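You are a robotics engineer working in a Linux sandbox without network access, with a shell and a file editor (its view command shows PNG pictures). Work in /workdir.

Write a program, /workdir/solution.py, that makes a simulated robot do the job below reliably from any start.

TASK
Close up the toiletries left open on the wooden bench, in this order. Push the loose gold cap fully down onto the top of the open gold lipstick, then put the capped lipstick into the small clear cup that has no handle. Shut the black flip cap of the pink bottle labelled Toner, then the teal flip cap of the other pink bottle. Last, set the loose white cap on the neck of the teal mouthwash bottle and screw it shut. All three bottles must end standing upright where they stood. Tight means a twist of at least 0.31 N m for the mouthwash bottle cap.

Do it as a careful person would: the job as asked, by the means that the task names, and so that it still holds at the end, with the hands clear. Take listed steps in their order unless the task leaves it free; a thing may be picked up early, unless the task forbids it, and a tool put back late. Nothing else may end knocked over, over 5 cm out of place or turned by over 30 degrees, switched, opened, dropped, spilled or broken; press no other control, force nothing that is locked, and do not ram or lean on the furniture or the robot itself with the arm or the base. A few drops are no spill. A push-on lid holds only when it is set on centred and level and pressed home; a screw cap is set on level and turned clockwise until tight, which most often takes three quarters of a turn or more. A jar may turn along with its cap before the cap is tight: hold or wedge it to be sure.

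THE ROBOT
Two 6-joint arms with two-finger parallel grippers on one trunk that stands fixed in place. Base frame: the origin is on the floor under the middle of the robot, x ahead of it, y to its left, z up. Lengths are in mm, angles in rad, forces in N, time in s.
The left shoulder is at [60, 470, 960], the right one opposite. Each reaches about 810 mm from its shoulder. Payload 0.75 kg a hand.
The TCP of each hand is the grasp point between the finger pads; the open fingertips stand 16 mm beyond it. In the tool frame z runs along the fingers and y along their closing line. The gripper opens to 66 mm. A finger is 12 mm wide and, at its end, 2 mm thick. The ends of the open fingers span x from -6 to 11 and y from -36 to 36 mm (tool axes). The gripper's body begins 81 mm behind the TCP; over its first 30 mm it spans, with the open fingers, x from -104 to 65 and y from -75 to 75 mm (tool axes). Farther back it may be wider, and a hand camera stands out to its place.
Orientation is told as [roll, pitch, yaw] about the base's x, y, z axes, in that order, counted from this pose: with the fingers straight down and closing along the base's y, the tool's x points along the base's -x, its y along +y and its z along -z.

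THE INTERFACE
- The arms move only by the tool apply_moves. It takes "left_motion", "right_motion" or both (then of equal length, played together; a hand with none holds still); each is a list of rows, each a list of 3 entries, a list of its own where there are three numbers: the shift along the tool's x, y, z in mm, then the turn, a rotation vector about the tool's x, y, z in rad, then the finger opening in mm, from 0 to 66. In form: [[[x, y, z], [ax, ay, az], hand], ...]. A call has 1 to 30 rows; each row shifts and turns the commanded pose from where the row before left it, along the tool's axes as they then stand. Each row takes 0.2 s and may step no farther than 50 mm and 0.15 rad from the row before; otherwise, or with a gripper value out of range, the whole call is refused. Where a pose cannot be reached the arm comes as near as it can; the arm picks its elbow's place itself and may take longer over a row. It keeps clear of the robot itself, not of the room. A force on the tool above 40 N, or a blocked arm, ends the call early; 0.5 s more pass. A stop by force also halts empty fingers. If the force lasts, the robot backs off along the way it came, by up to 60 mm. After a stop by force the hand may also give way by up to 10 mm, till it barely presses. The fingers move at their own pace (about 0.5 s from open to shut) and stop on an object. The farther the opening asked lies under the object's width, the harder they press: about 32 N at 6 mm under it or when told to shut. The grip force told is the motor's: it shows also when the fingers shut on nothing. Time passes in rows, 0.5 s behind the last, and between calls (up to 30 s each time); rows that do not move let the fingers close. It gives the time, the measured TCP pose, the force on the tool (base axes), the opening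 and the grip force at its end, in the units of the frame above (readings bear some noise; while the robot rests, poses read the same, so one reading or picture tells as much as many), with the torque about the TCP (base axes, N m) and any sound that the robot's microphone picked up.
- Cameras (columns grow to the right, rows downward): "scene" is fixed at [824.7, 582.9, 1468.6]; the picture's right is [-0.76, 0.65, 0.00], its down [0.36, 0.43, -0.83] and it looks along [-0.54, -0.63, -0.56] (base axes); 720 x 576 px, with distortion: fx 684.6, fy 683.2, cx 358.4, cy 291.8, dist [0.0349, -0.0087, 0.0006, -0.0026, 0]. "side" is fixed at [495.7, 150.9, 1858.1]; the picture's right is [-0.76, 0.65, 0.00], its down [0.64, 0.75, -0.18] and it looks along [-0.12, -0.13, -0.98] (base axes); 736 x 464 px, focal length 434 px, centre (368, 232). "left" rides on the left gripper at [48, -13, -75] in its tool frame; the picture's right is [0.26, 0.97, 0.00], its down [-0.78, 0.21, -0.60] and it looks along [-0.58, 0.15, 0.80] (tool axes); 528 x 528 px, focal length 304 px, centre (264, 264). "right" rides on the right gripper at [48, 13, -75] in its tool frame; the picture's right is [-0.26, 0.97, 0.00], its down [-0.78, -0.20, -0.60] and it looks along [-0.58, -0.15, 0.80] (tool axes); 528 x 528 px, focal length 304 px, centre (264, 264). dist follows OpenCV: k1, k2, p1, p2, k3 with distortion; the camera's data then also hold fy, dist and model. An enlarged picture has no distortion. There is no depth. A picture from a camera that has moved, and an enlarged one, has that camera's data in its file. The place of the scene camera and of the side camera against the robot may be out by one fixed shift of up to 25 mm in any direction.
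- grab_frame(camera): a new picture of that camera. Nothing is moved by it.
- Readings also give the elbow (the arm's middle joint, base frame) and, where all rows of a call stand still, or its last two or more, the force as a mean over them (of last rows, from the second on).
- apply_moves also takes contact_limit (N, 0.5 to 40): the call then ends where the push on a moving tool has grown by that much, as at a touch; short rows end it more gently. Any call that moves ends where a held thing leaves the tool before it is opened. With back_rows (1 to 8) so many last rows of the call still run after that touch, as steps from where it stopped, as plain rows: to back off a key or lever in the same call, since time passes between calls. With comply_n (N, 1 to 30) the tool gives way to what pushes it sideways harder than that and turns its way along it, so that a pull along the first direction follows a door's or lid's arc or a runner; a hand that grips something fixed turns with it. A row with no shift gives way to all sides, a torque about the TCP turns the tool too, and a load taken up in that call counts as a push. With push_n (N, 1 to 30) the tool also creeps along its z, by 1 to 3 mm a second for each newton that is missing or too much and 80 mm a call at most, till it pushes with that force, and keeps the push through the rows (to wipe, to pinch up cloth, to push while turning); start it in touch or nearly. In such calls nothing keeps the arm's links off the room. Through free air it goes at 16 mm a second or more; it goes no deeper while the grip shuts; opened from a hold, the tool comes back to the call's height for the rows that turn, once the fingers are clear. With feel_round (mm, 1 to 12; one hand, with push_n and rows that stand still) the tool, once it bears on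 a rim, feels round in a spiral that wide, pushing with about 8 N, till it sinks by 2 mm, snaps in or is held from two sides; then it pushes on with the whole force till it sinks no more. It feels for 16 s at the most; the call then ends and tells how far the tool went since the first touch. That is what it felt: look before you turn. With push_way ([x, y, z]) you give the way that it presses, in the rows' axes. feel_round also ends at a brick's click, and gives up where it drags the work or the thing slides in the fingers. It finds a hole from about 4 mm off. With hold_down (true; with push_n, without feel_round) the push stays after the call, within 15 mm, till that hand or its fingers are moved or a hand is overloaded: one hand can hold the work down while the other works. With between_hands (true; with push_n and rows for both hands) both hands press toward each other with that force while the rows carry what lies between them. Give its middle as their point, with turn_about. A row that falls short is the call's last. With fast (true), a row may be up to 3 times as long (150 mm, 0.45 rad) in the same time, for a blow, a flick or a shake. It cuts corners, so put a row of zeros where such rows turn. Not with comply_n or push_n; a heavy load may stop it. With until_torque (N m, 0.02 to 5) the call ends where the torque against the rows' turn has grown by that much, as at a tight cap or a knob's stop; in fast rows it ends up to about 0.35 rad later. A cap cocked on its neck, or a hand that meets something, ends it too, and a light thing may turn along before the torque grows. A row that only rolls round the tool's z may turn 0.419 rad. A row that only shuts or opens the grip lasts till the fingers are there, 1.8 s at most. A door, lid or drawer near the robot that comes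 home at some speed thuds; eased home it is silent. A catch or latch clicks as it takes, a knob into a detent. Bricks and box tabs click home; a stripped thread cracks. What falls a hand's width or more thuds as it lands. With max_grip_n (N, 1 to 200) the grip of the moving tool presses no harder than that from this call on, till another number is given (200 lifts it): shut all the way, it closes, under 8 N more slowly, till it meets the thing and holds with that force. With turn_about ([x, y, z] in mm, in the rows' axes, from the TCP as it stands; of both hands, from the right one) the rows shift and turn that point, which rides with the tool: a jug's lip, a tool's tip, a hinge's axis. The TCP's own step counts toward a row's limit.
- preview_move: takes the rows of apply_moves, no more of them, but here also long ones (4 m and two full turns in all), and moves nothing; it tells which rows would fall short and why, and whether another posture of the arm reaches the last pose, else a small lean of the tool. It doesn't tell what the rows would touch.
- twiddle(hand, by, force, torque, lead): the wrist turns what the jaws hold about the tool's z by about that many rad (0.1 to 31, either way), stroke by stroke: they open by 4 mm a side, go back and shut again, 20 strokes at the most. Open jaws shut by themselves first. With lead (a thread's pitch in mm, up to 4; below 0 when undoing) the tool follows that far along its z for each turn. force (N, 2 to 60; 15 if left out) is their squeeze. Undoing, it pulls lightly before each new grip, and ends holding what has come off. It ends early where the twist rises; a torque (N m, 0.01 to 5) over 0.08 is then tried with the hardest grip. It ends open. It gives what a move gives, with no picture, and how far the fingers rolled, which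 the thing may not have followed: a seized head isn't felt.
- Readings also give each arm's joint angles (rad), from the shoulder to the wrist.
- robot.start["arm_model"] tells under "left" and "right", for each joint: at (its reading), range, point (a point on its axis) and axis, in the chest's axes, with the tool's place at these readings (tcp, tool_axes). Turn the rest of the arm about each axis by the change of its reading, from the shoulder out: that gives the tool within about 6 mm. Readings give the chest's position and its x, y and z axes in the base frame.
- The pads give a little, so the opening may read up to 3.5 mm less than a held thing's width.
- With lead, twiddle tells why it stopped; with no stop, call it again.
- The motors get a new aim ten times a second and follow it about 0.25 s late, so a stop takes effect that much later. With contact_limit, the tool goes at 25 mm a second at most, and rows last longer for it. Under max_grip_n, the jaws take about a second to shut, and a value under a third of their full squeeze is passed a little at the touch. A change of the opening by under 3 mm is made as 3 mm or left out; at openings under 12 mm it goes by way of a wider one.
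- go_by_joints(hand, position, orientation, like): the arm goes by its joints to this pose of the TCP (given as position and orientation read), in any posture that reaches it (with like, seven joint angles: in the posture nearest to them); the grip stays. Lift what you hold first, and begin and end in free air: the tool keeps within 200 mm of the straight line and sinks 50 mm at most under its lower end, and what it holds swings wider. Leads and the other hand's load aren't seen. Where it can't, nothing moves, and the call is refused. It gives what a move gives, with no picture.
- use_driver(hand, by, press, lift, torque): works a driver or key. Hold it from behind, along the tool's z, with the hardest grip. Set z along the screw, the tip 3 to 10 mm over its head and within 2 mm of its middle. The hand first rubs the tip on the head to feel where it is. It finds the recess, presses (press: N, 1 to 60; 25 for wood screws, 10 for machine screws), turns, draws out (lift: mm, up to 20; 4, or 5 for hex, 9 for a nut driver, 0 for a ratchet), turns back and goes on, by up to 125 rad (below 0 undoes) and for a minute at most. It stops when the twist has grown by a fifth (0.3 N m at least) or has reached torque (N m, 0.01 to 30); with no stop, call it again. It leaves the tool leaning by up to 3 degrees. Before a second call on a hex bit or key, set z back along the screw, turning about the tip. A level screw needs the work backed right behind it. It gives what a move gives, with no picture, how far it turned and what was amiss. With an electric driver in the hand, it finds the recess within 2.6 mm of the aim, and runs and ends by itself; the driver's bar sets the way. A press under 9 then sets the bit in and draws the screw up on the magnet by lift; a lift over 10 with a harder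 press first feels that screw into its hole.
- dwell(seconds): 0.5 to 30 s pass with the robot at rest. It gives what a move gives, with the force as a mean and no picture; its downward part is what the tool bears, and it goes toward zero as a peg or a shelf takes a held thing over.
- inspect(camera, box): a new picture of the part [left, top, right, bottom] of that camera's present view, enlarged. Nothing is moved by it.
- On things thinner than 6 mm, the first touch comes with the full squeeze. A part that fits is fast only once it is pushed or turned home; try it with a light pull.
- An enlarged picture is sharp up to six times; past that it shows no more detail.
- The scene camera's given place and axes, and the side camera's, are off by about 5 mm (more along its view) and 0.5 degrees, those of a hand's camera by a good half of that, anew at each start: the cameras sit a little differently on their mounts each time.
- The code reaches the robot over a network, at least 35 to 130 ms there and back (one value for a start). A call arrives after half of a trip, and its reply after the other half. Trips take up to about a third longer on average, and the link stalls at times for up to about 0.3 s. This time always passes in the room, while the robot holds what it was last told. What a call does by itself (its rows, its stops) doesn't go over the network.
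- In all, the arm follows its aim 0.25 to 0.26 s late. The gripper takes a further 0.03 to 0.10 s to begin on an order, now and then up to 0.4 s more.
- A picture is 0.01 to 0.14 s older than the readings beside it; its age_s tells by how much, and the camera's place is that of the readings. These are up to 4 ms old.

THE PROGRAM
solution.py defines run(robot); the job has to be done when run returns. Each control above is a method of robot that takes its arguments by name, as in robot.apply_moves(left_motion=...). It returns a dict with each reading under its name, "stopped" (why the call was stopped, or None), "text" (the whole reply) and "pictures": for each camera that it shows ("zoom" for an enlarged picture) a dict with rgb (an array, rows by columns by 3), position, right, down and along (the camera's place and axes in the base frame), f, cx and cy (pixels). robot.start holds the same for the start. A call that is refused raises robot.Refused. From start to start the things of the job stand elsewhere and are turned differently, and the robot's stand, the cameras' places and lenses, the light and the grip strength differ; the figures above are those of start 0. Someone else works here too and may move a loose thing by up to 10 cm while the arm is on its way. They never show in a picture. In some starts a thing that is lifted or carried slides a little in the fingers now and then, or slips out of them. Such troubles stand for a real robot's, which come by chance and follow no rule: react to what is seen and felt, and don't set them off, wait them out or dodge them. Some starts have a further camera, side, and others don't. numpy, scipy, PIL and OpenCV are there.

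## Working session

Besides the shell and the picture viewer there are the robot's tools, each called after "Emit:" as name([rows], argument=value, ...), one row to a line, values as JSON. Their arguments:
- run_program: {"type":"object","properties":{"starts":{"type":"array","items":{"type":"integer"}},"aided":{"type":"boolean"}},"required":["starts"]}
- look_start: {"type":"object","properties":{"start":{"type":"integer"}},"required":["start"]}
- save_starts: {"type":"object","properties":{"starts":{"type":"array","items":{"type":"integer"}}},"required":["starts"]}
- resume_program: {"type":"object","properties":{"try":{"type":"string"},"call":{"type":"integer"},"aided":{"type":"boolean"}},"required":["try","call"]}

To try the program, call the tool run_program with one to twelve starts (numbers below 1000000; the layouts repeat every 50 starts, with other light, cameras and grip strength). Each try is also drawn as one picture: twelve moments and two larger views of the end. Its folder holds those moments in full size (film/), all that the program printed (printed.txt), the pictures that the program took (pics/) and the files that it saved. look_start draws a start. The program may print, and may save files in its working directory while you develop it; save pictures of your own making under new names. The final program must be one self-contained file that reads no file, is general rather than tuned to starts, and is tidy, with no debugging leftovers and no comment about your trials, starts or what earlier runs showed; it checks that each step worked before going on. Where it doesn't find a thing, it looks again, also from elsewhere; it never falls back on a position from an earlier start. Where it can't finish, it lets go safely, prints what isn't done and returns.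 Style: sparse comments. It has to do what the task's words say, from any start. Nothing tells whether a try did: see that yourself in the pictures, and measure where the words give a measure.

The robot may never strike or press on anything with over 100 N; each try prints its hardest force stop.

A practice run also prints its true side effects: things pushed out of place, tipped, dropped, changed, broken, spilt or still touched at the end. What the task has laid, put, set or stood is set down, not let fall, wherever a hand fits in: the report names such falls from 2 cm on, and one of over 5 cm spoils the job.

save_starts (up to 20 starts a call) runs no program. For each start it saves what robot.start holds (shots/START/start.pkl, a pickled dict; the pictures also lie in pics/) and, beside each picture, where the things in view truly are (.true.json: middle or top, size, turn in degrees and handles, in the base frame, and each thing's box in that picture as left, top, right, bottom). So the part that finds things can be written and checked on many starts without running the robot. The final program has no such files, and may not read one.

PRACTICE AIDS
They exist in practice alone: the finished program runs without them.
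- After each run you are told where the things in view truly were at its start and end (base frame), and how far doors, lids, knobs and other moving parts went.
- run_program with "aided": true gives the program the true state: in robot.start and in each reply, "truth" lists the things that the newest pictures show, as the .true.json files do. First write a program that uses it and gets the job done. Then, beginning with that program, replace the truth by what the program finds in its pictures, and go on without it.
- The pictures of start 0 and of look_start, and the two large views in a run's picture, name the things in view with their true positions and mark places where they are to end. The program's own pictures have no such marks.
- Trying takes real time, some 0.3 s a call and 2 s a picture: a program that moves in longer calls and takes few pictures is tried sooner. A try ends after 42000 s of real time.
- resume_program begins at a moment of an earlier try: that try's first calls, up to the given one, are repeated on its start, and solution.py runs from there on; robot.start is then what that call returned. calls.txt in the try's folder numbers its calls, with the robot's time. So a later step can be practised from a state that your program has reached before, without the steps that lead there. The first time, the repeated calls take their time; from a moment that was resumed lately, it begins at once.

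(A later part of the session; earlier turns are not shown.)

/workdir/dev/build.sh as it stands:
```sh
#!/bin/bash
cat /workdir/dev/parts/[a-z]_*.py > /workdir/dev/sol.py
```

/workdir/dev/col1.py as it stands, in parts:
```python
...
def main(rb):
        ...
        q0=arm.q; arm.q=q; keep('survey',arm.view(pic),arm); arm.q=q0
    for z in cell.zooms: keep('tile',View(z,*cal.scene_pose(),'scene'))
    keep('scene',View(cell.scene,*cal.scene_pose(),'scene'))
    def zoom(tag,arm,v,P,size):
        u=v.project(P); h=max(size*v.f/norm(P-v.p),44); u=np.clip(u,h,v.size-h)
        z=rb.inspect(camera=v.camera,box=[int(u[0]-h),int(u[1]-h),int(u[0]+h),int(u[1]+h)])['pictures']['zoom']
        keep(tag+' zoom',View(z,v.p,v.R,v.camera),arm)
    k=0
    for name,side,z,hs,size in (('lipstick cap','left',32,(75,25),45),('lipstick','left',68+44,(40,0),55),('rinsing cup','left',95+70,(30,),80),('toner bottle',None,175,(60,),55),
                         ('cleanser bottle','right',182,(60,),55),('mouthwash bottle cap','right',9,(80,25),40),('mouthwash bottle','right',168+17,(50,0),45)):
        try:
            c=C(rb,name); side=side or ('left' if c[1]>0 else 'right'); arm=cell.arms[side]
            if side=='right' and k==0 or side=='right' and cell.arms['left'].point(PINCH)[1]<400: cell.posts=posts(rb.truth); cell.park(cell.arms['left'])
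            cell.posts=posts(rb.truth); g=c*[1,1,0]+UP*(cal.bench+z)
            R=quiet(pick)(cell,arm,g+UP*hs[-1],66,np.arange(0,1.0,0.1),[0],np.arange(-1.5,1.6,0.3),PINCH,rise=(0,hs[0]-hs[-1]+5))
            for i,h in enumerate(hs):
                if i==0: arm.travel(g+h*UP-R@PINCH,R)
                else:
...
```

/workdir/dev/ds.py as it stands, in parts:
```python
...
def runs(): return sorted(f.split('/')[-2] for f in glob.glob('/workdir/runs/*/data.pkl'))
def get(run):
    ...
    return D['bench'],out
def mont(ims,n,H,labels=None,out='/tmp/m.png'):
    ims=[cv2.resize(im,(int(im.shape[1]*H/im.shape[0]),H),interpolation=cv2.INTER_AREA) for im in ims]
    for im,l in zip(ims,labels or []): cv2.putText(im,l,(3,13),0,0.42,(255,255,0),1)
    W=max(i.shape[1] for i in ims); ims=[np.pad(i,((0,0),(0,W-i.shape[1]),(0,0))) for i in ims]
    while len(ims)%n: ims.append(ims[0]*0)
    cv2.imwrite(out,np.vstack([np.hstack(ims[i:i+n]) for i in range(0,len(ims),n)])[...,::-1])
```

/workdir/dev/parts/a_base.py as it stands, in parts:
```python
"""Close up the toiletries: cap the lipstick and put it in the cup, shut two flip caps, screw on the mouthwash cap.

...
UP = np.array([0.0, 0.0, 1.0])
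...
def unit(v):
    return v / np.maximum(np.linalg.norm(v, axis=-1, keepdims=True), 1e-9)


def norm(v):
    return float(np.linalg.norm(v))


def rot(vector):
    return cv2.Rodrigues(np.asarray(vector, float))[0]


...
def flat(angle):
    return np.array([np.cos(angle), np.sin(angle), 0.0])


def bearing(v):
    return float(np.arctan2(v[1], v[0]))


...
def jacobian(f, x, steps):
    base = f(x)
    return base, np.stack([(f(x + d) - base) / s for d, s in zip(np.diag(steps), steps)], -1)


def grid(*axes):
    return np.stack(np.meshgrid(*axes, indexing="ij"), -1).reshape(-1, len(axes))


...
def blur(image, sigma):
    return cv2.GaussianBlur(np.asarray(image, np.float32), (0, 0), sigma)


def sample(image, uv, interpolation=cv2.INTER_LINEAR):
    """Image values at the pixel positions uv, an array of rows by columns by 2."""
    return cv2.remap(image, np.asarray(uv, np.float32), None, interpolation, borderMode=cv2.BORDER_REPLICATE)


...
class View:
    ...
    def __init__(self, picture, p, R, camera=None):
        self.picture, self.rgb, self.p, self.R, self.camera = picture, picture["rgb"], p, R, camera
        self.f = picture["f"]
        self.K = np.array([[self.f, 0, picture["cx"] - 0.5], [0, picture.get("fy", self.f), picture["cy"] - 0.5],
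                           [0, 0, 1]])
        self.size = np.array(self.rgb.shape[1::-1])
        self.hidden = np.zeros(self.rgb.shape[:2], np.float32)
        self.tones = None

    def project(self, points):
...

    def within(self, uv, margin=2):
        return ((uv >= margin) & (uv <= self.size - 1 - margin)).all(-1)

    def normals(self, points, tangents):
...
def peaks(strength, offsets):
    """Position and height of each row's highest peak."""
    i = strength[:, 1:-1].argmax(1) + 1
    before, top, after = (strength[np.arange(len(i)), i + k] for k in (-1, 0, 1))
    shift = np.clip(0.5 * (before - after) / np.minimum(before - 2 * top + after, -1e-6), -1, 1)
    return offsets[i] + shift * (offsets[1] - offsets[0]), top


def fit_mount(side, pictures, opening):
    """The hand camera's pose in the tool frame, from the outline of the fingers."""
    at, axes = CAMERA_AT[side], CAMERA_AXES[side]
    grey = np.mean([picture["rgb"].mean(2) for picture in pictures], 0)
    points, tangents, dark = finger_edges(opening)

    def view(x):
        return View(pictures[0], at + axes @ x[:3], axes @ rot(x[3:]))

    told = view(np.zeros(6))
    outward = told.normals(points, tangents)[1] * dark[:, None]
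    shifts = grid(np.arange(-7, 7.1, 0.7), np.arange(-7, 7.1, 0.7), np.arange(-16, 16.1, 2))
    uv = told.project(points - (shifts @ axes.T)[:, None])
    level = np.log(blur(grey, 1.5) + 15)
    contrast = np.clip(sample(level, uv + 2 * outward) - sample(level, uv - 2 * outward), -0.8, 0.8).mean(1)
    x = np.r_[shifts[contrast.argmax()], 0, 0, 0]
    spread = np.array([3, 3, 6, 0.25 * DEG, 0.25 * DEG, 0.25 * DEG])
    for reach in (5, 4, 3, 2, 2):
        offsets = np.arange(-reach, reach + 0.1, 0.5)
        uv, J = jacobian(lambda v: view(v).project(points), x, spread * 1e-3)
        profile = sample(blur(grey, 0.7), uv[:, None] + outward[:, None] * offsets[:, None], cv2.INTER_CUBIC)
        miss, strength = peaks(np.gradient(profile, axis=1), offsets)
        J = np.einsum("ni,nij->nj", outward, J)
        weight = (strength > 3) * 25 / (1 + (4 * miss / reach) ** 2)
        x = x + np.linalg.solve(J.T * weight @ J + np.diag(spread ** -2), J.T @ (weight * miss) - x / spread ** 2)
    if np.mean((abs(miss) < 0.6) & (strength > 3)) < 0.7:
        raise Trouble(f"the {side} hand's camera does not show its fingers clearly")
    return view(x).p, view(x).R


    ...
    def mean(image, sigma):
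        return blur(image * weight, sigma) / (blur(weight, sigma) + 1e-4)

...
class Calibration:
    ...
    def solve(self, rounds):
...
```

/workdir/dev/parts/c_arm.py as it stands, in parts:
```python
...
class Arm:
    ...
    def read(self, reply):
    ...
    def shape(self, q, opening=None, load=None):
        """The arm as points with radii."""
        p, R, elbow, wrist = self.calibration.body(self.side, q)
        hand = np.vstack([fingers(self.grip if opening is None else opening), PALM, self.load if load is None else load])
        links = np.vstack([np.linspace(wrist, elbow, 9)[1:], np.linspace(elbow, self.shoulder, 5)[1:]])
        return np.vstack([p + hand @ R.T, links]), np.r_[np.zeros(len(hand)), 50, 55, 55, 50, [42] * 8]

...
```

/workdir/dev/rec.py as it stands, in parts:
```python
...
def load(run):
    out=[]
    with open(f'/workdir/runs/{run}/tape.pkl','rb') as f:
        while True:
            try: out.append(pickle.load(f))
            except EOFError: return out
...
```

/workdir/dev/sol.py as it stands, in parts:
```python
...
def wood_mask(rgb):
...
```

View /tmp/m2.png

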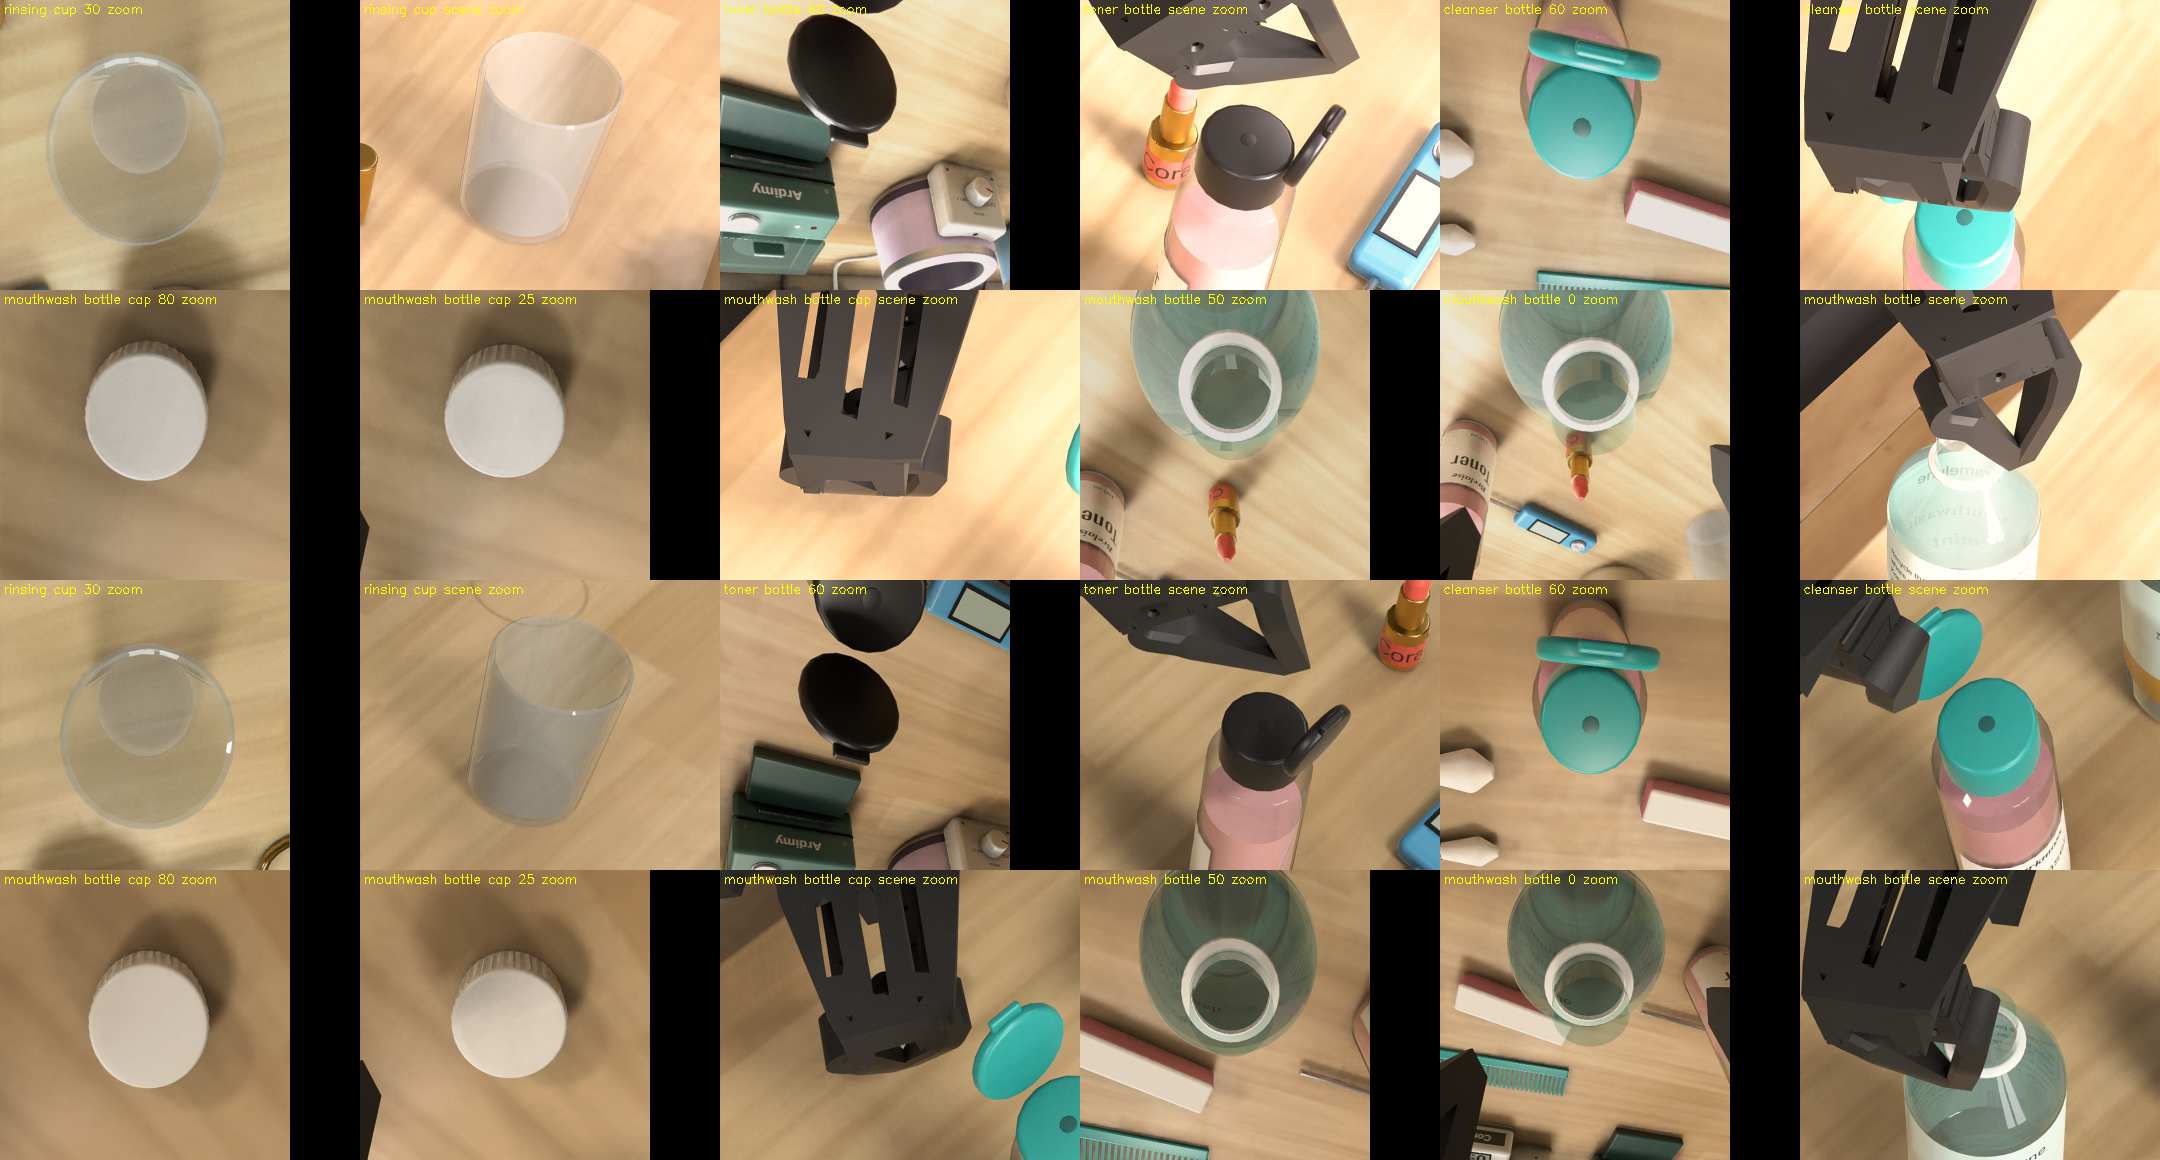

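```bash
cd /workdir/dev; cat > parts/b_vision.py <<'E'


# ---------------------------------------------------------------- finding things

class Shape:
    """A solid of revolution. Outline, rings and spots are (radius, height); rings show as edges, spots bear a colour."""

    def __init__(self, name, outline, rings, spots, clear_from=np.inf):
        self.name, self.rings, self.spots, self.clear_from = name, rings, spots, clear_from
        self.outline = np.array(outline, float)
        self.radius, self.height = self.outline.max(0)

    def hides(self, points, eye):
        ray = points[:, None] + unit(eye - points)[:, None] * np.geomspace(0.8, 120, 22)[:, None]
        solid = np.interp(ray[..., 2], self.outline[:, 1], self.outline[:, 0], 0, 0) * (ray[..., 2] < self.clear_from)
        return (np.hypot(ray[..., 0], ray[..., 1]) < solid - 0.25).any(1)

    def edges(self, p, R, eye):
        """Points and tangents of the edges that show from the eye when the foot is at p with the axes R."""
        eye, spacing = (eye - p) @ R, self.radius / 8
        polar, tangents = [np.zeros((0, 3))], [np.zeros((0, 3))]
        for r, z in self.rings:
            a = np.linspace(0, 2 * np.pi, max(int(6 * r / spacing), 12), endpoint=False) + bearing(eye)
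            polar.append(np.c_[a * 0 + r, a, a * 0 + z])
            tangents.append(np.c_[-np.sin(a), np.cos(a), a * 0])
        for (r0, z0), (r1, z1) in zip(self.outline, self.outline[1:]):
            slope = (r1 - r0) / max(z1 - z0, 1e-6)
            cosine = (r0 + slope * (eye[2] - z0)) / max(norm(eye[:2]), 1e-6)
            count = int((z1 - z0) * norm(unit(eye - UP * z0)[:2]) / spacing)
            if abs(cosine) < 1 and count:
                z = z0 + (np.arange(count) + 0.5) / count * (z1 - z0)
                for a in bearing(eye) + np.arccos(cosine) * np.array([1, -1]):
                    polar.append(np.c_[r0 + slope * (z - z0), z * 0 + a, z])
                    tangents.append(np.tile(unit(flat(a) * slope + UP), (count, 1)))
        (r, a, z), tangents = np.vstack(polar).T, np.vstack(tangents)
        points = np.c_[r * np.cos(a), r * np.sin(a), z]
        shown = ~self.hides(points, eye)
        return p + points[shown] @ R.T, tangents[shown] @ R.T


def shown_edges(shape, p, R, view):
    points, tangents = shape.edges(p, R, view.p)
    uv, normals = view.normals(points, tangents)
    keep = view.shows(uv)
    return points[keep], uv[keep], normals[keep]


def edge_scores(shape, p, R, views, shifts, slack):
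    """How well the pictures' edges run along the shape's for each shift, from -1 to 1, and how many views tell."""
    total, weight = np.zeros(len(shifts)), 0
    for view in views:
        points, _, normals = shown_edges(shape, p, R, view)
        share = len(points) / max(len(shape.edges(p, R, view.p)[0]), 1)
        if share > 0.25:
            found = sample(view.edge_ways(slack * view.scale(points[0])), view.project(points + shifts[:, None]))
            nx, ny = normals.T
            total += share * (found[..., 0] * (nx * nx - ny * ny) + found[..., 1] * 2 * nx * ny).mean(1)
            weight += share
    return total / max(weight, 1e-6), weight


def fit_pose(shape, p, R, views, spread, reaches=(2.0, 1.4, 1.0, 0.6, 0.4, 0.4)):
    """Refine a pose on the pictures' edges. The spread is the doubt in the middle's place and in the tilt."""
    middle, x = p + R[:, 2] * shape.height / 2, np.zeros(5)
    spread = np.asarray(spread, float)

    def moved(x):
        axes = R @ rot([x[3], x[4], 0])
        return middle + R @ x[:3] - axes[:, 2] * shape.height / 2, axes

    for reach in reaches:
        information, pull = np.diag(spread ** -2), -x / spread ** 2
        at, axes = moved(x)
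        for view in views:
            points, uv, normals = shown_edges(shape, at, axes, view)
            if len(points) < 8:
                continue
            scale, own = view.scale(points[0]), (points - at) @ axes
            span = max(reach * scale, 2.0)
            offsets = np.linspace(-1.5, 1.5, 19) * span
            profile = sample(view.levels(span / 6), uv[:, None] + normals[:, None] * offsets[:, None])
            steps = np.linalg.norm(np.gradient(profile, axis=1), axis=2)
            miss, strength = peaks(steps * np.exp(-0.3 * (offsets / span) ** 2), offsets)
            J = jacobian(lambda v: view.project(moved(v)[0] + own @ moved(v)[1].T), x, [0.01] * 3 + [1e-4] * 2)[1]
            J = np.einsum("ni,nij->nj", normals, J)
            weight = strength ** 2 / (strength ** 2 + 0.03 ** 2) / (1 + (2.5 * miss / span) ** 2) / (0.5 + (0.25 * scale) ** 2)
            information, pull = information + J.T * weight @ J, pull + J.T @ (weight * miss)
        x = x + np.linalg.solve(information, pull)
    return moved(x)


LIPSTICK_CAP = Shape("lipstick cap", [(10.5, 0), (10.5, 45.3), (9.8, 46)], [(10.5, 0), (10.2, 45.7)], [])
LIPSTICK = Shape("lipstick", [(10.5, 0), (10.5, 28), (7.25, 28), (7.25, 49), (6, 49), (6, 58), (2, 68)],
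                 [(10.5, 0), (10.5, 28), (7.25, 49), (6, 49)], [])
CUP = Shape("rinsing cup", [(31, 0), (36, 95)], [(36, 95), (29, 8)], [], 0)
TONER = Shape("toner bottle", [(21, 0), (21, 105), (17, 122), (17, 142)], [(21, 0), (17, 122), (17, 142)], [])
CLEANSER = Shape("cleanser bottle", [(22, 0), (22, 110), (18, 129), (18, 149)], [(22, 0), (18, 129), (18, 149)], [])
MOUTHWASH = Shape("mouthwash bottle", [(30, 0), (30, 115), (11.5, 148), (11.5, 168)], [(30, 0), (14.5, 153), (11.5, 154)], [], 120)
SCREW_CAP = Shape("mouthwash bottle cap", [(14.5, 0), (14.5, 15.3), (13.8, 16)], [(14.5, 0), (14.2, 15.7)], [])
SHAPES = [LIPSTICK_CAP, LIPSTICK, CUP, TONER, CLEANSER, MOUTHWASH, SCREW_CAP]
E
python - <<'E'
s=open('/workdir/dev/parts/a_base.py').read()
s=s.replace("        self.tones = None\n","        self.cache = {}\n")
s=s.replace('''    def within(self, uv, margin=2):
        return ((uv >= margin) & (uv <= self.size - 1 - margin)).all(-1)
''','''    def scale(self, point):
        """Pixels to the millimetre."""
        return self.f / max((point - self.p) @ self.R[:, 2], 20)

    def shows(self, uv):
        at = np.clip(uv, 0, self.size - 1).astype(int)
        return ((uv >= 2) & (uv <= self.size - 3)).all(-1) & (self.hidden[at[..., 1], at[..., 0]] == 0)

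    def levels(self, sigma):
        return np.log(blur(self.rgb, max(sigma, 0.6)) + 20)

    def edge_ways(self, slack):
        """The direction of each pixel's edge as a vector at twice the angle; short where there is no edge."""
        slack = 1.4 ** round(np.log(max(slack, 1)) / np.log(1.4))
        if slack not in self.cache:
            gy, gx = np.gradient(self.levels(0.6 * slack), axis=(0, 1))
            xx, xy, yy = (blur((a * b).sum(2), 0.6 * slack) for a, b in ((gx, gx), (gx, gy), (gy, gy)))
            self.cache = {slack: np.dstack([xx - yy, 2 * xy]) / (xx + yy + np.float32(0.03 / slack) ** 2)[..., None]}
        return self.cache[slack]
''')
open('/workdir/dev/parts/a_base.py','w').write(s)
E
./build.sh; cat > v1.py <<'E'
from ds import *
import time
out={}
for r in runs():
    b,V=get(r); S=[v for v in V if v.tag in('survey','scene')]; T=V[-1].truth; print(r,end=' ')
    for sh in SHAPES:
        p=np.r_[T[sh.name]['centre'][:2],b]; R=np.eye(3); t=time.time()
        sft=grid(np.arange(-6,6.1,1),np.arange(-6,6.1,1),[0]); sc,w=edge_scores(sh,p,R,S,sft,1.2)
        p1,R1=fit_pose(sh,p+sft[sc.argmax()],R,S,[5,5,0.3,0.002,0.002]); out[r,sh.name]=p1
        print(f'{sc.max():.2f}/{w:.0f}',(p1-p)[:2].round(1),end=' ')
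    print(round(time.time()-t,1))
pickle.dump(out,open('/tmp/fits.pkl','wb'))
E
python v1.py
```

```text
018_start1 0.72/8 [-0.8  2.4] 0.55/11 [-0.1  2.8] 0.47/8 [-1.4  2.1] 0.60/10 [0.8 2.9] 0.63/8 [2.  3.6] 0.65/7 [0.1 3.1] 0.68/8 [1.4 3.2] 0.2
018_start3 0.75/9 [-2.3  1. ] 0.56/9 [-2.4  1.5] 0.52/8 [-2.5  0.9] 0.61/9 [-1.8  1. ] 0.62/8 [-0.6  1.8] 0.68/9 [-0.9  1.8] 0.78/6 [-1.2  1.8] 0.1
020_start2 0.73/8 [ 2.9 -2.3] 0.54/8 [ 3.  -1.8] 0.51/8 [ 2.8 -2.5] 0.53/10 [ 3.2 -2.3] 0.57/8 [ 3.2 -2.1] 0.58/10 [ 3.8 -2. ] 0.78/8 [ 2.8 -2.1] 0.2
020_start4 0.68/8 [-6.2 -1.8] 0.55/9 [-6.  -1.8] 0.49/9 [-6.3 -2.4] 0.63/11 [-6. -2.] 0.62/8 [-5.6 -2.8] 0.63/7 [-5.7 -1.3] 0.69/7 [-6.3 -2.1] 0.2
020_start7 0.76/8 [-3.2  2.4] 0.59/7 [-2.9  3.2] 0.53/8 [-4.   2.8] 0.65/10 [-1.5  3.1] 0.60/8 [-0.4  3.3] 0.65/8 [-0.8  3. ] 0.77/7 [-0.6  2.7] 0.1
```

```bash
cd /workdir/dev; cat > v2.py <<'E'
from ds import *
import sys
F=pickle.load(open('/tmp/fits.pkl','rb')); ims=[]
DS={r:get(r) for r in runs()}
for sh in SHAPES:
    st=0.25 if sh.height<80 else 0.5
    rs=np.arange(0.5,sh.radius+4,st); zs=np.arange(-3,sh.height+5,st); A=np.zeros((2,len(zs),len(rs))); N=A.copy()+1e-6
    for r,(b,V) in DS.items():
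        for v in V:
            if v.tag=='scene' or 'scene zoom' in v.tag and sh.height>80: continue
            p=F[r,sh.name]; mid=p+UP*sh.height*0.7
            if v.scale(mid)<1.2 or not v.shows(v.project(mid)): continue
            p,R=fit_pose(sh,p,np.eye(3),[v],[1,1,0.01,1e-4,1e-4])
            if edge_scores(sh,p,R,[v],np.zeros((1,3)),0.5)[0][0]<0.4: continue
            W=v.edge_ways(0.2*v.scale(mid)); e=v.p-p; rr,zz=np.meshgrid(rs,zs)
            def acc(k,a,tan):
                P=p+np.stack([rr*np.cos(a),rr*np.sin(a),zz],-1); uv=v.project(P); t=unit(v.project(P+0.1*tan)-uv); nx,ny=t[...,1],-t[...,0]
                f=sample(W,uv); ok=v.shows(uv); A[k]+=ok*(f[...,0]*(nx*nx-ny*ny)+f[...,1]*2*nx*ny); N[k]+=ok
            for a in np.linspace(0,2*np.pi,24,endpoint=False)+bearing(e): acc(0,a,flat(a+np.pi/2))
            if norm(unit(e)[:2])>0.45:
                for s in (1,-1): acc(1,bearing(e)+s*np.arccos(np.clip(rr/norm(e[:2]),-1,1)),UP)
            v.cache={}
    M=A/N; k=int(900/len(zs))
    for j in (0,1):
        im=cv2.resize(np.clip((M[j]-0.1)*330,0,255).astype(np.uint8)[::-1],None,fx=k,fy=k,interpolation=0); im=np.dstack([im]*3)
        f=lambda r,z:(int((r-rs[0])/st*k+k/2),int((zs[-1]-z)/st*k+k/2))
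        if j: cv2.polylines(im,[np.array([f(*o) for o in sh.outline])],False,(255,0,0),1)
        else:
            for o in sh.rings: cv2.circle(im,f(*o),2,(255,0,0),-1)
        for z in range(0,int(sh.height)+4,10): cv2.putText(im,str(z),(0,f(0,z)[1]+3),0,0.35,(255,255,0),1)
        ims.append(np.pad(im,((0,900-im.shape[0]),(0,3),(0,0)),constant_values=60))
    m=M[0]; from scipy.ndimage import maximum_filter; pk=np.argwhere((m==maximum_filter(m,5))&(m>0.3)); pk=sorted(pk,key=lambda i:-m[tuple(i)])[:8]
    print(sh.name,[(float(rs[j]),float(zs[i]),round(float(m[i,j]),2)) for i,j in pk])
    print('   outline',[(float(zs[i]),float(rs[M[1][i].argmax()])) for i in range(int(5/st),len(zs),len(zs)//22)])
cv2.imwrite('/tmp/m.png',np.hstack(ims)[...,::-1])
E
time python v2.py
```

```text
lipstick cap [(9.5, 46.25, 0.78), (10.25, -0.5, 0.43)]
   outline [(2.0, 10.0), (4.25, 10.0), (6.5, 10.25), (8.75, 10.25), (11.0, 10.25), (13.25, 10.25), (15.5, 10.25), (17.75, 10.25), (20.0, 10.25), (22.25, 10.25), (24.5, 10.25), (26.75, 10.25), (29.0, 10.5), (31.25, 10.5), (33.5, 10.25), (35.75, 10.5), (38.0, 10.5), (40.25, 10.75), (42.5, 10.75), (44.75, 10.75), (47.0, 9.25), (49.25, 9.75)]
lipstick [(1.75, 67.0, 0.51), (10.25, 26.5, 0.5), (6.75, 48.25, 0.48), (5.75, 59.0, 0.48), (6.0, 49.75, 0.47), (10.5, 0.25, 0.39), (7.0, 28.25, 0.34)]
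   outline [(2.0, 10.25), (5.25, 10.25), (8.5, 10.5), (11.75, 10.5), (15.0, 10.25), (18.25, 10.25), (21.5, 10.25), (24.75, 10.5), (28.0, 10.25), (31.25, 6.75), (34.5, 6.25), (37.75, 6.75), (41.0, 6.75), (44.25, 7.0), (47.5, 7.0), (50.75, 5.25), (54.0, 5.5), (57.25, 5.75), (60.5, 5.75), (63.75, 2.0), (67.0, 3.0), (70.25, 4.75)]
rinsing cup [(36.0, 95.0, 0.57), (27.5, 5.0, 0.48), (33.0, 95.0, 0.46), (29.0, 0.5, 0.43)]
   outline [(2.0, 29.5), (6.5, 29.5), (11.0, 31.5), (15.5, 32.0), (20.0, 32.0), (24.5, 32.5), (29.0, 32.5), (33.5, 33.0), (38.0, 33.0), (42.5, 33.5), (47.0, 33.5), (51.5, 34.0), (56.0, 34.0), (60.5, 34.5), (65.0, 34.5), (69.5, 35.0), (74.0, 35.0), (78.5, 35.5), (83.0, 35.5), (87.5, 36.0), (92.0, 36.0), (96.5, 36.0)]
toner bottle [(16.0, 141.0, 0.83), (20.0, 88.0, 0.62), (16.5, 122.0, 0.5), (20.0, -2.5, 0.31)]
   outline [(2.0, 21.0), (8.5, 19.5), (15.0, 21.0), (21.5, 20.5), (28.0, 20.0), (34.5, 20.0), (41.0, 21.0), (47.5, 21.0), (54.0, 21.0), (60.5, 21.0), (67.0, 21.0), (73.5, 20.0), (80.0, 21.0), (86.5, 20.5), (93.0, 21.0), (99.5, 21.0), (106.0, 21.0), (112.5, 20.5), (119.0, 15.5), (125.5, 16.0), (132.0, 16.0), (138.5, 16.5), (145.0, 15.5)]
cleanser bottle [(17.0, 147.0, 0.73), (3.0, 148.0, 0.6), (17.0, 128.5, 0.4), (21.0, 105.5, 0.38), (20.5, 136.0, 0.34), (21.5, -3.0, 0.32), (22.0, 123.5, 0.32), (21.5, 3.5, 0.3)]
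   outline [(2.0, 22.0), (9.0, 21.0), (16.0, 21.5), (23.0, 22.5), (30.0, 22.5), (37.0, 22.5), (44.0, 22.5), (51.0, 22.5), (58.0, 22.5), (65.0, 22.5), (72.0, 22.5), (79.0, 22.0), (86.0, 20.5), (93.0, 22.0), (100.0, 21.5), (107.0, 21.5), (114.0, 21.5), (121.0, 21.5), (128.0, 16.5), (135.0, 17.0), (142.0, 17.5), (149.0, 16.0)]
mouthwash bottle [(14.5, 153.5, 0.87), (11.5, 153.5, 0.84), (30.0, 124.0, 0.7), (29.5, 130.5, 0.56), (12.0, 169.0, 0.51), (30.5, 42.0, 0.44), (31.0, 27.0, 0.37), (26.5, -2.0, 0.32)]
   outline [(2.0, 28.5), (10.0, 29.0), (18.0, 30.0), (26.0, 30.5), (34.0, 30.5), (42.0, 30.0), (50.0, 30.0), (58.0, 30.5), (66.0, 30.5), (74.0, 30.5), (82.0, 30.5), (90.0, 30.0), (98.0, 30.5), (106.0, 30.5), (114.0, 30.0), (122.0, 29.0), (130.0, 29.5), (138.0, 28.5), (146.0, 14.0), (154.0, 11.5), (162.0, 11.5), (170.0, 11.5)]
mouthwash bottle cap [(14.5, 15.75, 0.92), (14.75, 0.5, 0.43), (15.75, 6.5, 0.36), (17.75, 6.5, 0.33)]
   outline [(2.0, 15.0), (3.0, 15.0), (4.0, 15.0), (5.0, 15.0), (6.0, 15.0), (7.0, 15.0), (8.0, 15.0), (9.0, 15.0), (10.0, 15.0), (11.0, 15.0), (12.0, 15.0), (13.0, 14.5), (14.0, 14.5), (15.0, 14.5), (16.0, 14.25), (17.0, 14.5), (18.0, 14.5), (19.0, 14.25), (20.0, 14.0)]
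real	0m20.794s
user	0m20.382s
sys	0m0.592s
```

View /tmp/m.png

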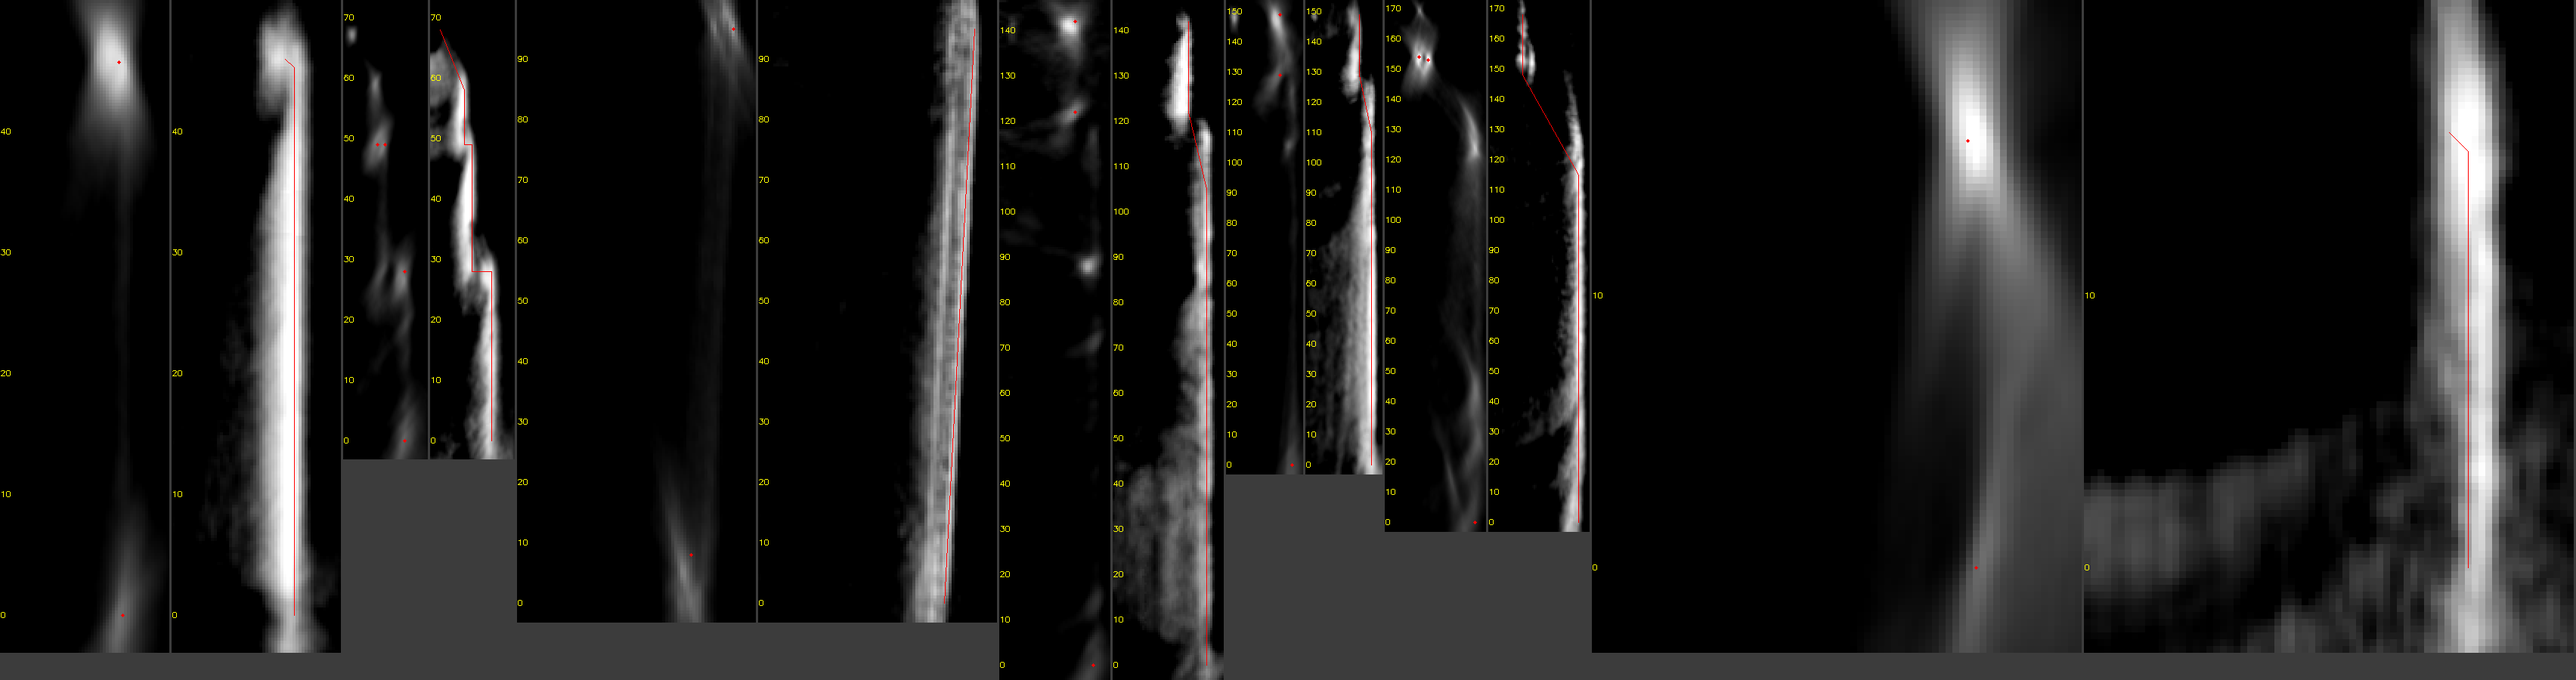

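```bash
cd /workdir/dev; python - <<'E'
s=open('parts/b_vision.py').read()
s=s[:s.index('LIPSTICK_CAP =')]+'''LIPSTICK_CAP = Shape("lipstick cap", [(10.4, 0), (10.4, 45.2), (9.6, 46)], [(10.3, 0), (10, 45.7)], [])
LIPSTICK = Shape("lipstick", [(10.4, 0), (10.4, 27.5), (7.1, 27.6), (7.1, 48.6), (5.8, 48.7), (5.8, 59.5), (1.7, 67.4)],
                 [(10.4, 0), (10.3, 27.4), (7, 48.5), (5.9, 49), (5.8, 59.5), (1.7, 67.4)], [])
CUP = Shape("rinsing cup", [(29.5, 0), (31.4, 10), (36.2, 95)], [(36, 95), (33.3, 95), (27.5, 5)], [], 0)
TONER = Shape("toner bottle", [(21, 0), (21, 114), (16.4, 122), (16.4, 141.5)], [(20, 0), (16.5, 122), (16.2, 141.5)], [])
CLEANSER = Shape("cleanser bottle", [(22, 0), (22, 121), (17.3, 129), (17.3, 148.3)], [(21, 0), (17.3, 129), (17.1, 148.3), (3, 148.5)], [])
MOUTHWASH = Shape("mouthwash bottle", [(30.2, 0), (30.2, 124), (28, 132), (21, 141), (11.7, 149), (11.7, 168)],
                  [(28, 0), (14.5, 153.5), (11.5, 153.5), (11.8, 168)], [], 124)
SCREW_CAP = Shape("mouthwash bottle cap", [(14.8, 0), (14.7, 15.7)], [(14.8, 0), (14.5, 15.7)], [])
SHAPES = [LIPSTICK_CAP, LIPSTICK, CUP, TONER, CLEANSER, MOUTHWASH, SCREW_CAP]
'''
open('parts/b_vision.py','w').write(s)
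E
./build.sh; python v1.py; cat > v3.py <<'E'
from ds import *
F=pickle.load(open('/tmp/fits.pkl','rb'))
SP={LIPSTICK_CAP:[(10,8),(10,22),(10,36),(0,46)],LIPSTICK:[(10,5),(10,14),(10,24),(7,38),(5,55),(0,63)],CUP:[(0,10),(31,20),(33,50),(35,80),(0,80)],
 TONER:[(21,8),(21,40),(21,80),(21,100),(16,132),(5,142)],CLEANSER:[(22,8),(22,50),(22,90),(22,105),(17,139),(8,149)],
 MOUTHWASH:[(30,8),(30,20),(30,28),(30,36),(30,60),(30,110),(30,120),(22,140),(13,153.5)],SCREW_CAP:[(14,8),(0,16),(10,16)]}
acc={}
for r in runs():
    b,V=get(r)
    for v in V:
        if 'zoom' in v.tag or v.tag=='tile': continue
        L=np.log(blur(v.rgb,0.7)+8); t=np.dstack([L[...,0]-L[...,1],L[...,1]-L[...,2],L[...,1]]); m=wood_mask(v.rgb); w=np.median(t[m],0); t-=w
        acc.setdefault(('wood',0,0),[]).extend(t[m][::3000]); acc.setdefault(('woodabs',0,0),[]).append(w)
        for sh,sp in SP.items():
            p=F[r,sh.name]
            for rr,z in sp:
                P=p+rr*unit((v.p-p)*[1,1,0])+z*UP; uv=v.project(P)
                if v.shows(uv) and v.scale(P)>0.5: acc.setdefault((sh.name,rr,z),[]).append(sample(t,uv[None,None])[0,0])
for k,a in acc.items():
    a=np.array(a); q=np.percentile(a,[15,50,85],axis=0); print(k[0][-14:],k[1:],len(a),*[q[:,j] for j in range(3)])
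E
python v3.py
```

```text
018_start1 0.72/8 [-0.9  2.3] 0.49/11 [-0.2  2.7] 0.47/8 [-1.3  2.4] 0.68/10 [0.5 3. ] 0.66/8 [2.  3.7] 0.70/6 [0.5 3.2] 0.69/8 [1.4 3.3] 0.2
018_start3 0.75/9 [-2.3  1.1] 0.50/9 [-2.4  1.4] 0.52/8 [-2.4  0.8] 0.69/9 [-2.   1.1] 0.69/8 [-1.1  1.8] 0.68/9 [-1.4  1.8] 0.79/6 [-1.1  1.8] 0.1
020_start2 0.73/8 [ 2.8 -2.3] 0.50/8 [ 3.  -1.8] 0.51/8 [ 3.1 -2.4] 0.62/10 [ 2.9 -2.1] 0.62/8 [ 3.1 -2. ] 0.60/10 [ 3.3 -1.8] 0.79/8 [ 2.9 -2.1] 0.2
020_start4 0.68/8 [-6.2 -1.8] 0.49/9 [-6.  -1.8] 0.55/9 [-5.7 -2.3] 0.71/11 [-6.4 -2. ] 0.65/8 [-5.9 -2.8] 0.66/6 [-5.7 -1.4] 0.70/7 [-6.3 -2.2] 0.2
020_start7 0.76/8 [-3.2  2.5] 0.52/7 [-2.9  3.2] 0.56/8 [-4.  3.] 0.72/10 [-1.9  3.2] 0.63/8 [-0.4  3.2] 0.67/7 [-0.8  2.6] 0.77/7 [-0.6  2.8] 0.2
wood (0, 0) 5354 [-0.04  0.    0.03] [-0.06  0.    0.04] [-0.18  0.    0.1 ]
woodabs (0, 0) 130 [0.11 0.15 0.2 ] [0.21 0.26 0.3 ] [5.04 5.2  5.34]
lipstick cap (10, 8) 62 [0.15 0.23 0.26] [0.3  0.62 0.74] [-0.84 -0.7  -0.52]
lipstick cap (10, 22) 61 [0.17 0.23 0.25] [0.31 0.65 0.76] [-0.68 -0.53 -0.46]
lipstick cap (10, 36) 60 [0.16 0.23 0.26] [0.34 0.66 0.76] [-0.66 -0.48 -0.41]
lipstick cap (0, 46) 58 [0.   0.1  0.17] [0.26 0.44 0.54] [-0.82 -0.45  0.08]
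lipstick (10, 5) 76 [0.14 0.28 0.62] [0.09 0.22 0.69] [-1.2  -0.91 -0.66]
lipstick (10, 14) 76 [0.21 0.36 0.67] [0.09 0.21 0.72] [-1.14 -0.8  -0.56]
lipstick (10, 24) 77 [0.18 0.23 0.27] [0.4  0.61 0.74] [-0.71 -0.56 -0.45]
lipstick (7, 38) 69 [0.21 0.24 0.28] [0.48 0.72 0.78] [-0.78 -0.62 -0.5 ]
lipstick (5, 55) 66 [0.64 0.7  0.76] [0.07 0.11 0.15] [-1.07 -0.96 -0.79]
lipstick (0, 63) 64 [0.38 0.67 0.74] [-0.09  0.    0.05] [-1.05 -0.78 -0.43]
rinsing cup (0, 10) 55 [-0.1  -0.07 -0.04] [-0.16 -0.1  -0.08] [-0.3  -0.22 -0.14]
rinsing cup (31, 20) 56 [-0.1  -0.06 -0.03] [-0.16 -0.09 -0.06] [-0.31 -0.23 -0.12]
rinsing cup (33, 50) 53 [-0.08 -0.06 -0.03] [-0.13 -0.09 -0.05] [-0.28 -0.22 -0.14]
rinsing cup (35, 80) 49 [-0.08 -0.06 -0.02] [-0.12 -0.08 -0.02] [-0.27 -0.21 -0.15]
rinsing cup (0, 80) 47 [-0.06 -0.03 -0.  ] [-0.11 -0.05  0.  ] [-0.16 -0.11 -0.07]
toner bottle (21, 8) 92 [0.08 0.22 0.27] [-0.1  -0.05  0.  ] [-0.99 -0.78 -0.54]
toner bottle (21, 40) 91 [-0.06 -0.02  0.03] [-0.11 -0.08 -0.03] [-0.3  -0.17 -0.03]
toner bottle (21, 80) 84 [0.15 0.23 0.28] [-0.14 -0.09 -0.05] [-0.67 -0.55 -0.4 ]
toner bottle (21, 100) 77 [0.1  0.15 0.17] [-0.23 -0.2  -0.18] [-0.37 -0.19 -0.08]
toner bottle (16, 132) 65 [-0.02  0.02  0.07] [-0.09 -0.04  0.03] [-1.64 -1.49 -1.31]
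toner bottle (5, 142) 62 [-0.13 -0.1  -0.06] [-0.24 -0.21 -0.17] [-1.17 -0.89 -0.51]
uthwash bottle (30, 8) 55 [-0.2  -0.11 -0.03] [-0.08 -0.03  0.01] [-0.6  -0.45 -0.29]
uthwash bottle (30, 20) 57 [-0.22 -0.15  0.02] [-0.09 -0.02  0.12] [-0.68 -0.49 -0.33]
uthwash bottle (30, 28) 57 [0.05 0.15 0.18] [0.23 0.46 0.64] [-0.63 -0.51 -0.23]
uthwash bottle (30, 36) 57 [0.06 0.15 0.19] [0.21 0.59 0.72] [-0.62 -0.48 -0.21]
leanser bottle (22, 8) 49 [0.09 0.21 0.29] [-0.09 -0.04  0.01] [-0.95 -0.77 -0.54]
leanser bottle (22, 50) 48 [0.1  0.27 0.33] [-0.13 -0.08  0.01] [-0.77 -0.53 -0.3 ]
leanser bottle (22, 90) 48 [0.12 0.27 0.31] [-0.16 -0.1  -0.03] [-0.76 -0.56 -0.32]
leanser bottle (22, 105) 46 [0.12 0.26 0.31] [-0.2  -0.13 -0.07] [-0.73 -0.54 -0.31]
leanser bottle (17, 139) 46 [-0.9  -0.78 -0.56] [-0.16 -0.09 -0.03] [-0.86 -0.54 -0.21]
leanser bottle (8, 149) 42 [-0.96 -0.8  -0.58] [-0.21 -0.18 -0.04] [-0.82 -0.04  0.06]
uthwash bottle (30, 60) 55 [-0.17 -0.13 -0.08] [-0.17 -0.09 -0.03] [-0.28 -0.1   0.13]
uthwash bottle (30, 110) 52 [-0.18 -0.14 -0.09] [-0.18 -0.1  -0.04] [-0.37 -0.19  0.16]
uthwash bottle (30, 120) 53 [-0.18 -0.15 -0.1 ] [-0.17 -0.1  -0.04] [-0.29 -0.15  0.18]
uthwash bottle (22, 140) 54 [-0.34 -0.28 -0.22] [-0.18 -0.13 -0.09] [-0.62 -0.5  -0.16]
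uthwash bottle (13, 153.5) 53 [-0.19 -0.14 -0.12] [-0.23 -0.17 -0.12] [-0.03  0.12  0.23]
ash bottle cap (14, 8) 42 [-0.09 -0.04 -0.01] [-0.18 -0.1  -0.05] [-0.53 -0.38  0.02]
ash bottle cap (0, 16) 42 [-0.16 -0.14 -0.13] [-0.26 -0.23 -0.21] [0.22 0.28 0.32]
ash bottle cap (10, 16) 42 [-0.15 -0.14 -0.13] [-0.26 -0.22 -0.21] [0.21 0.27 0.33]
```

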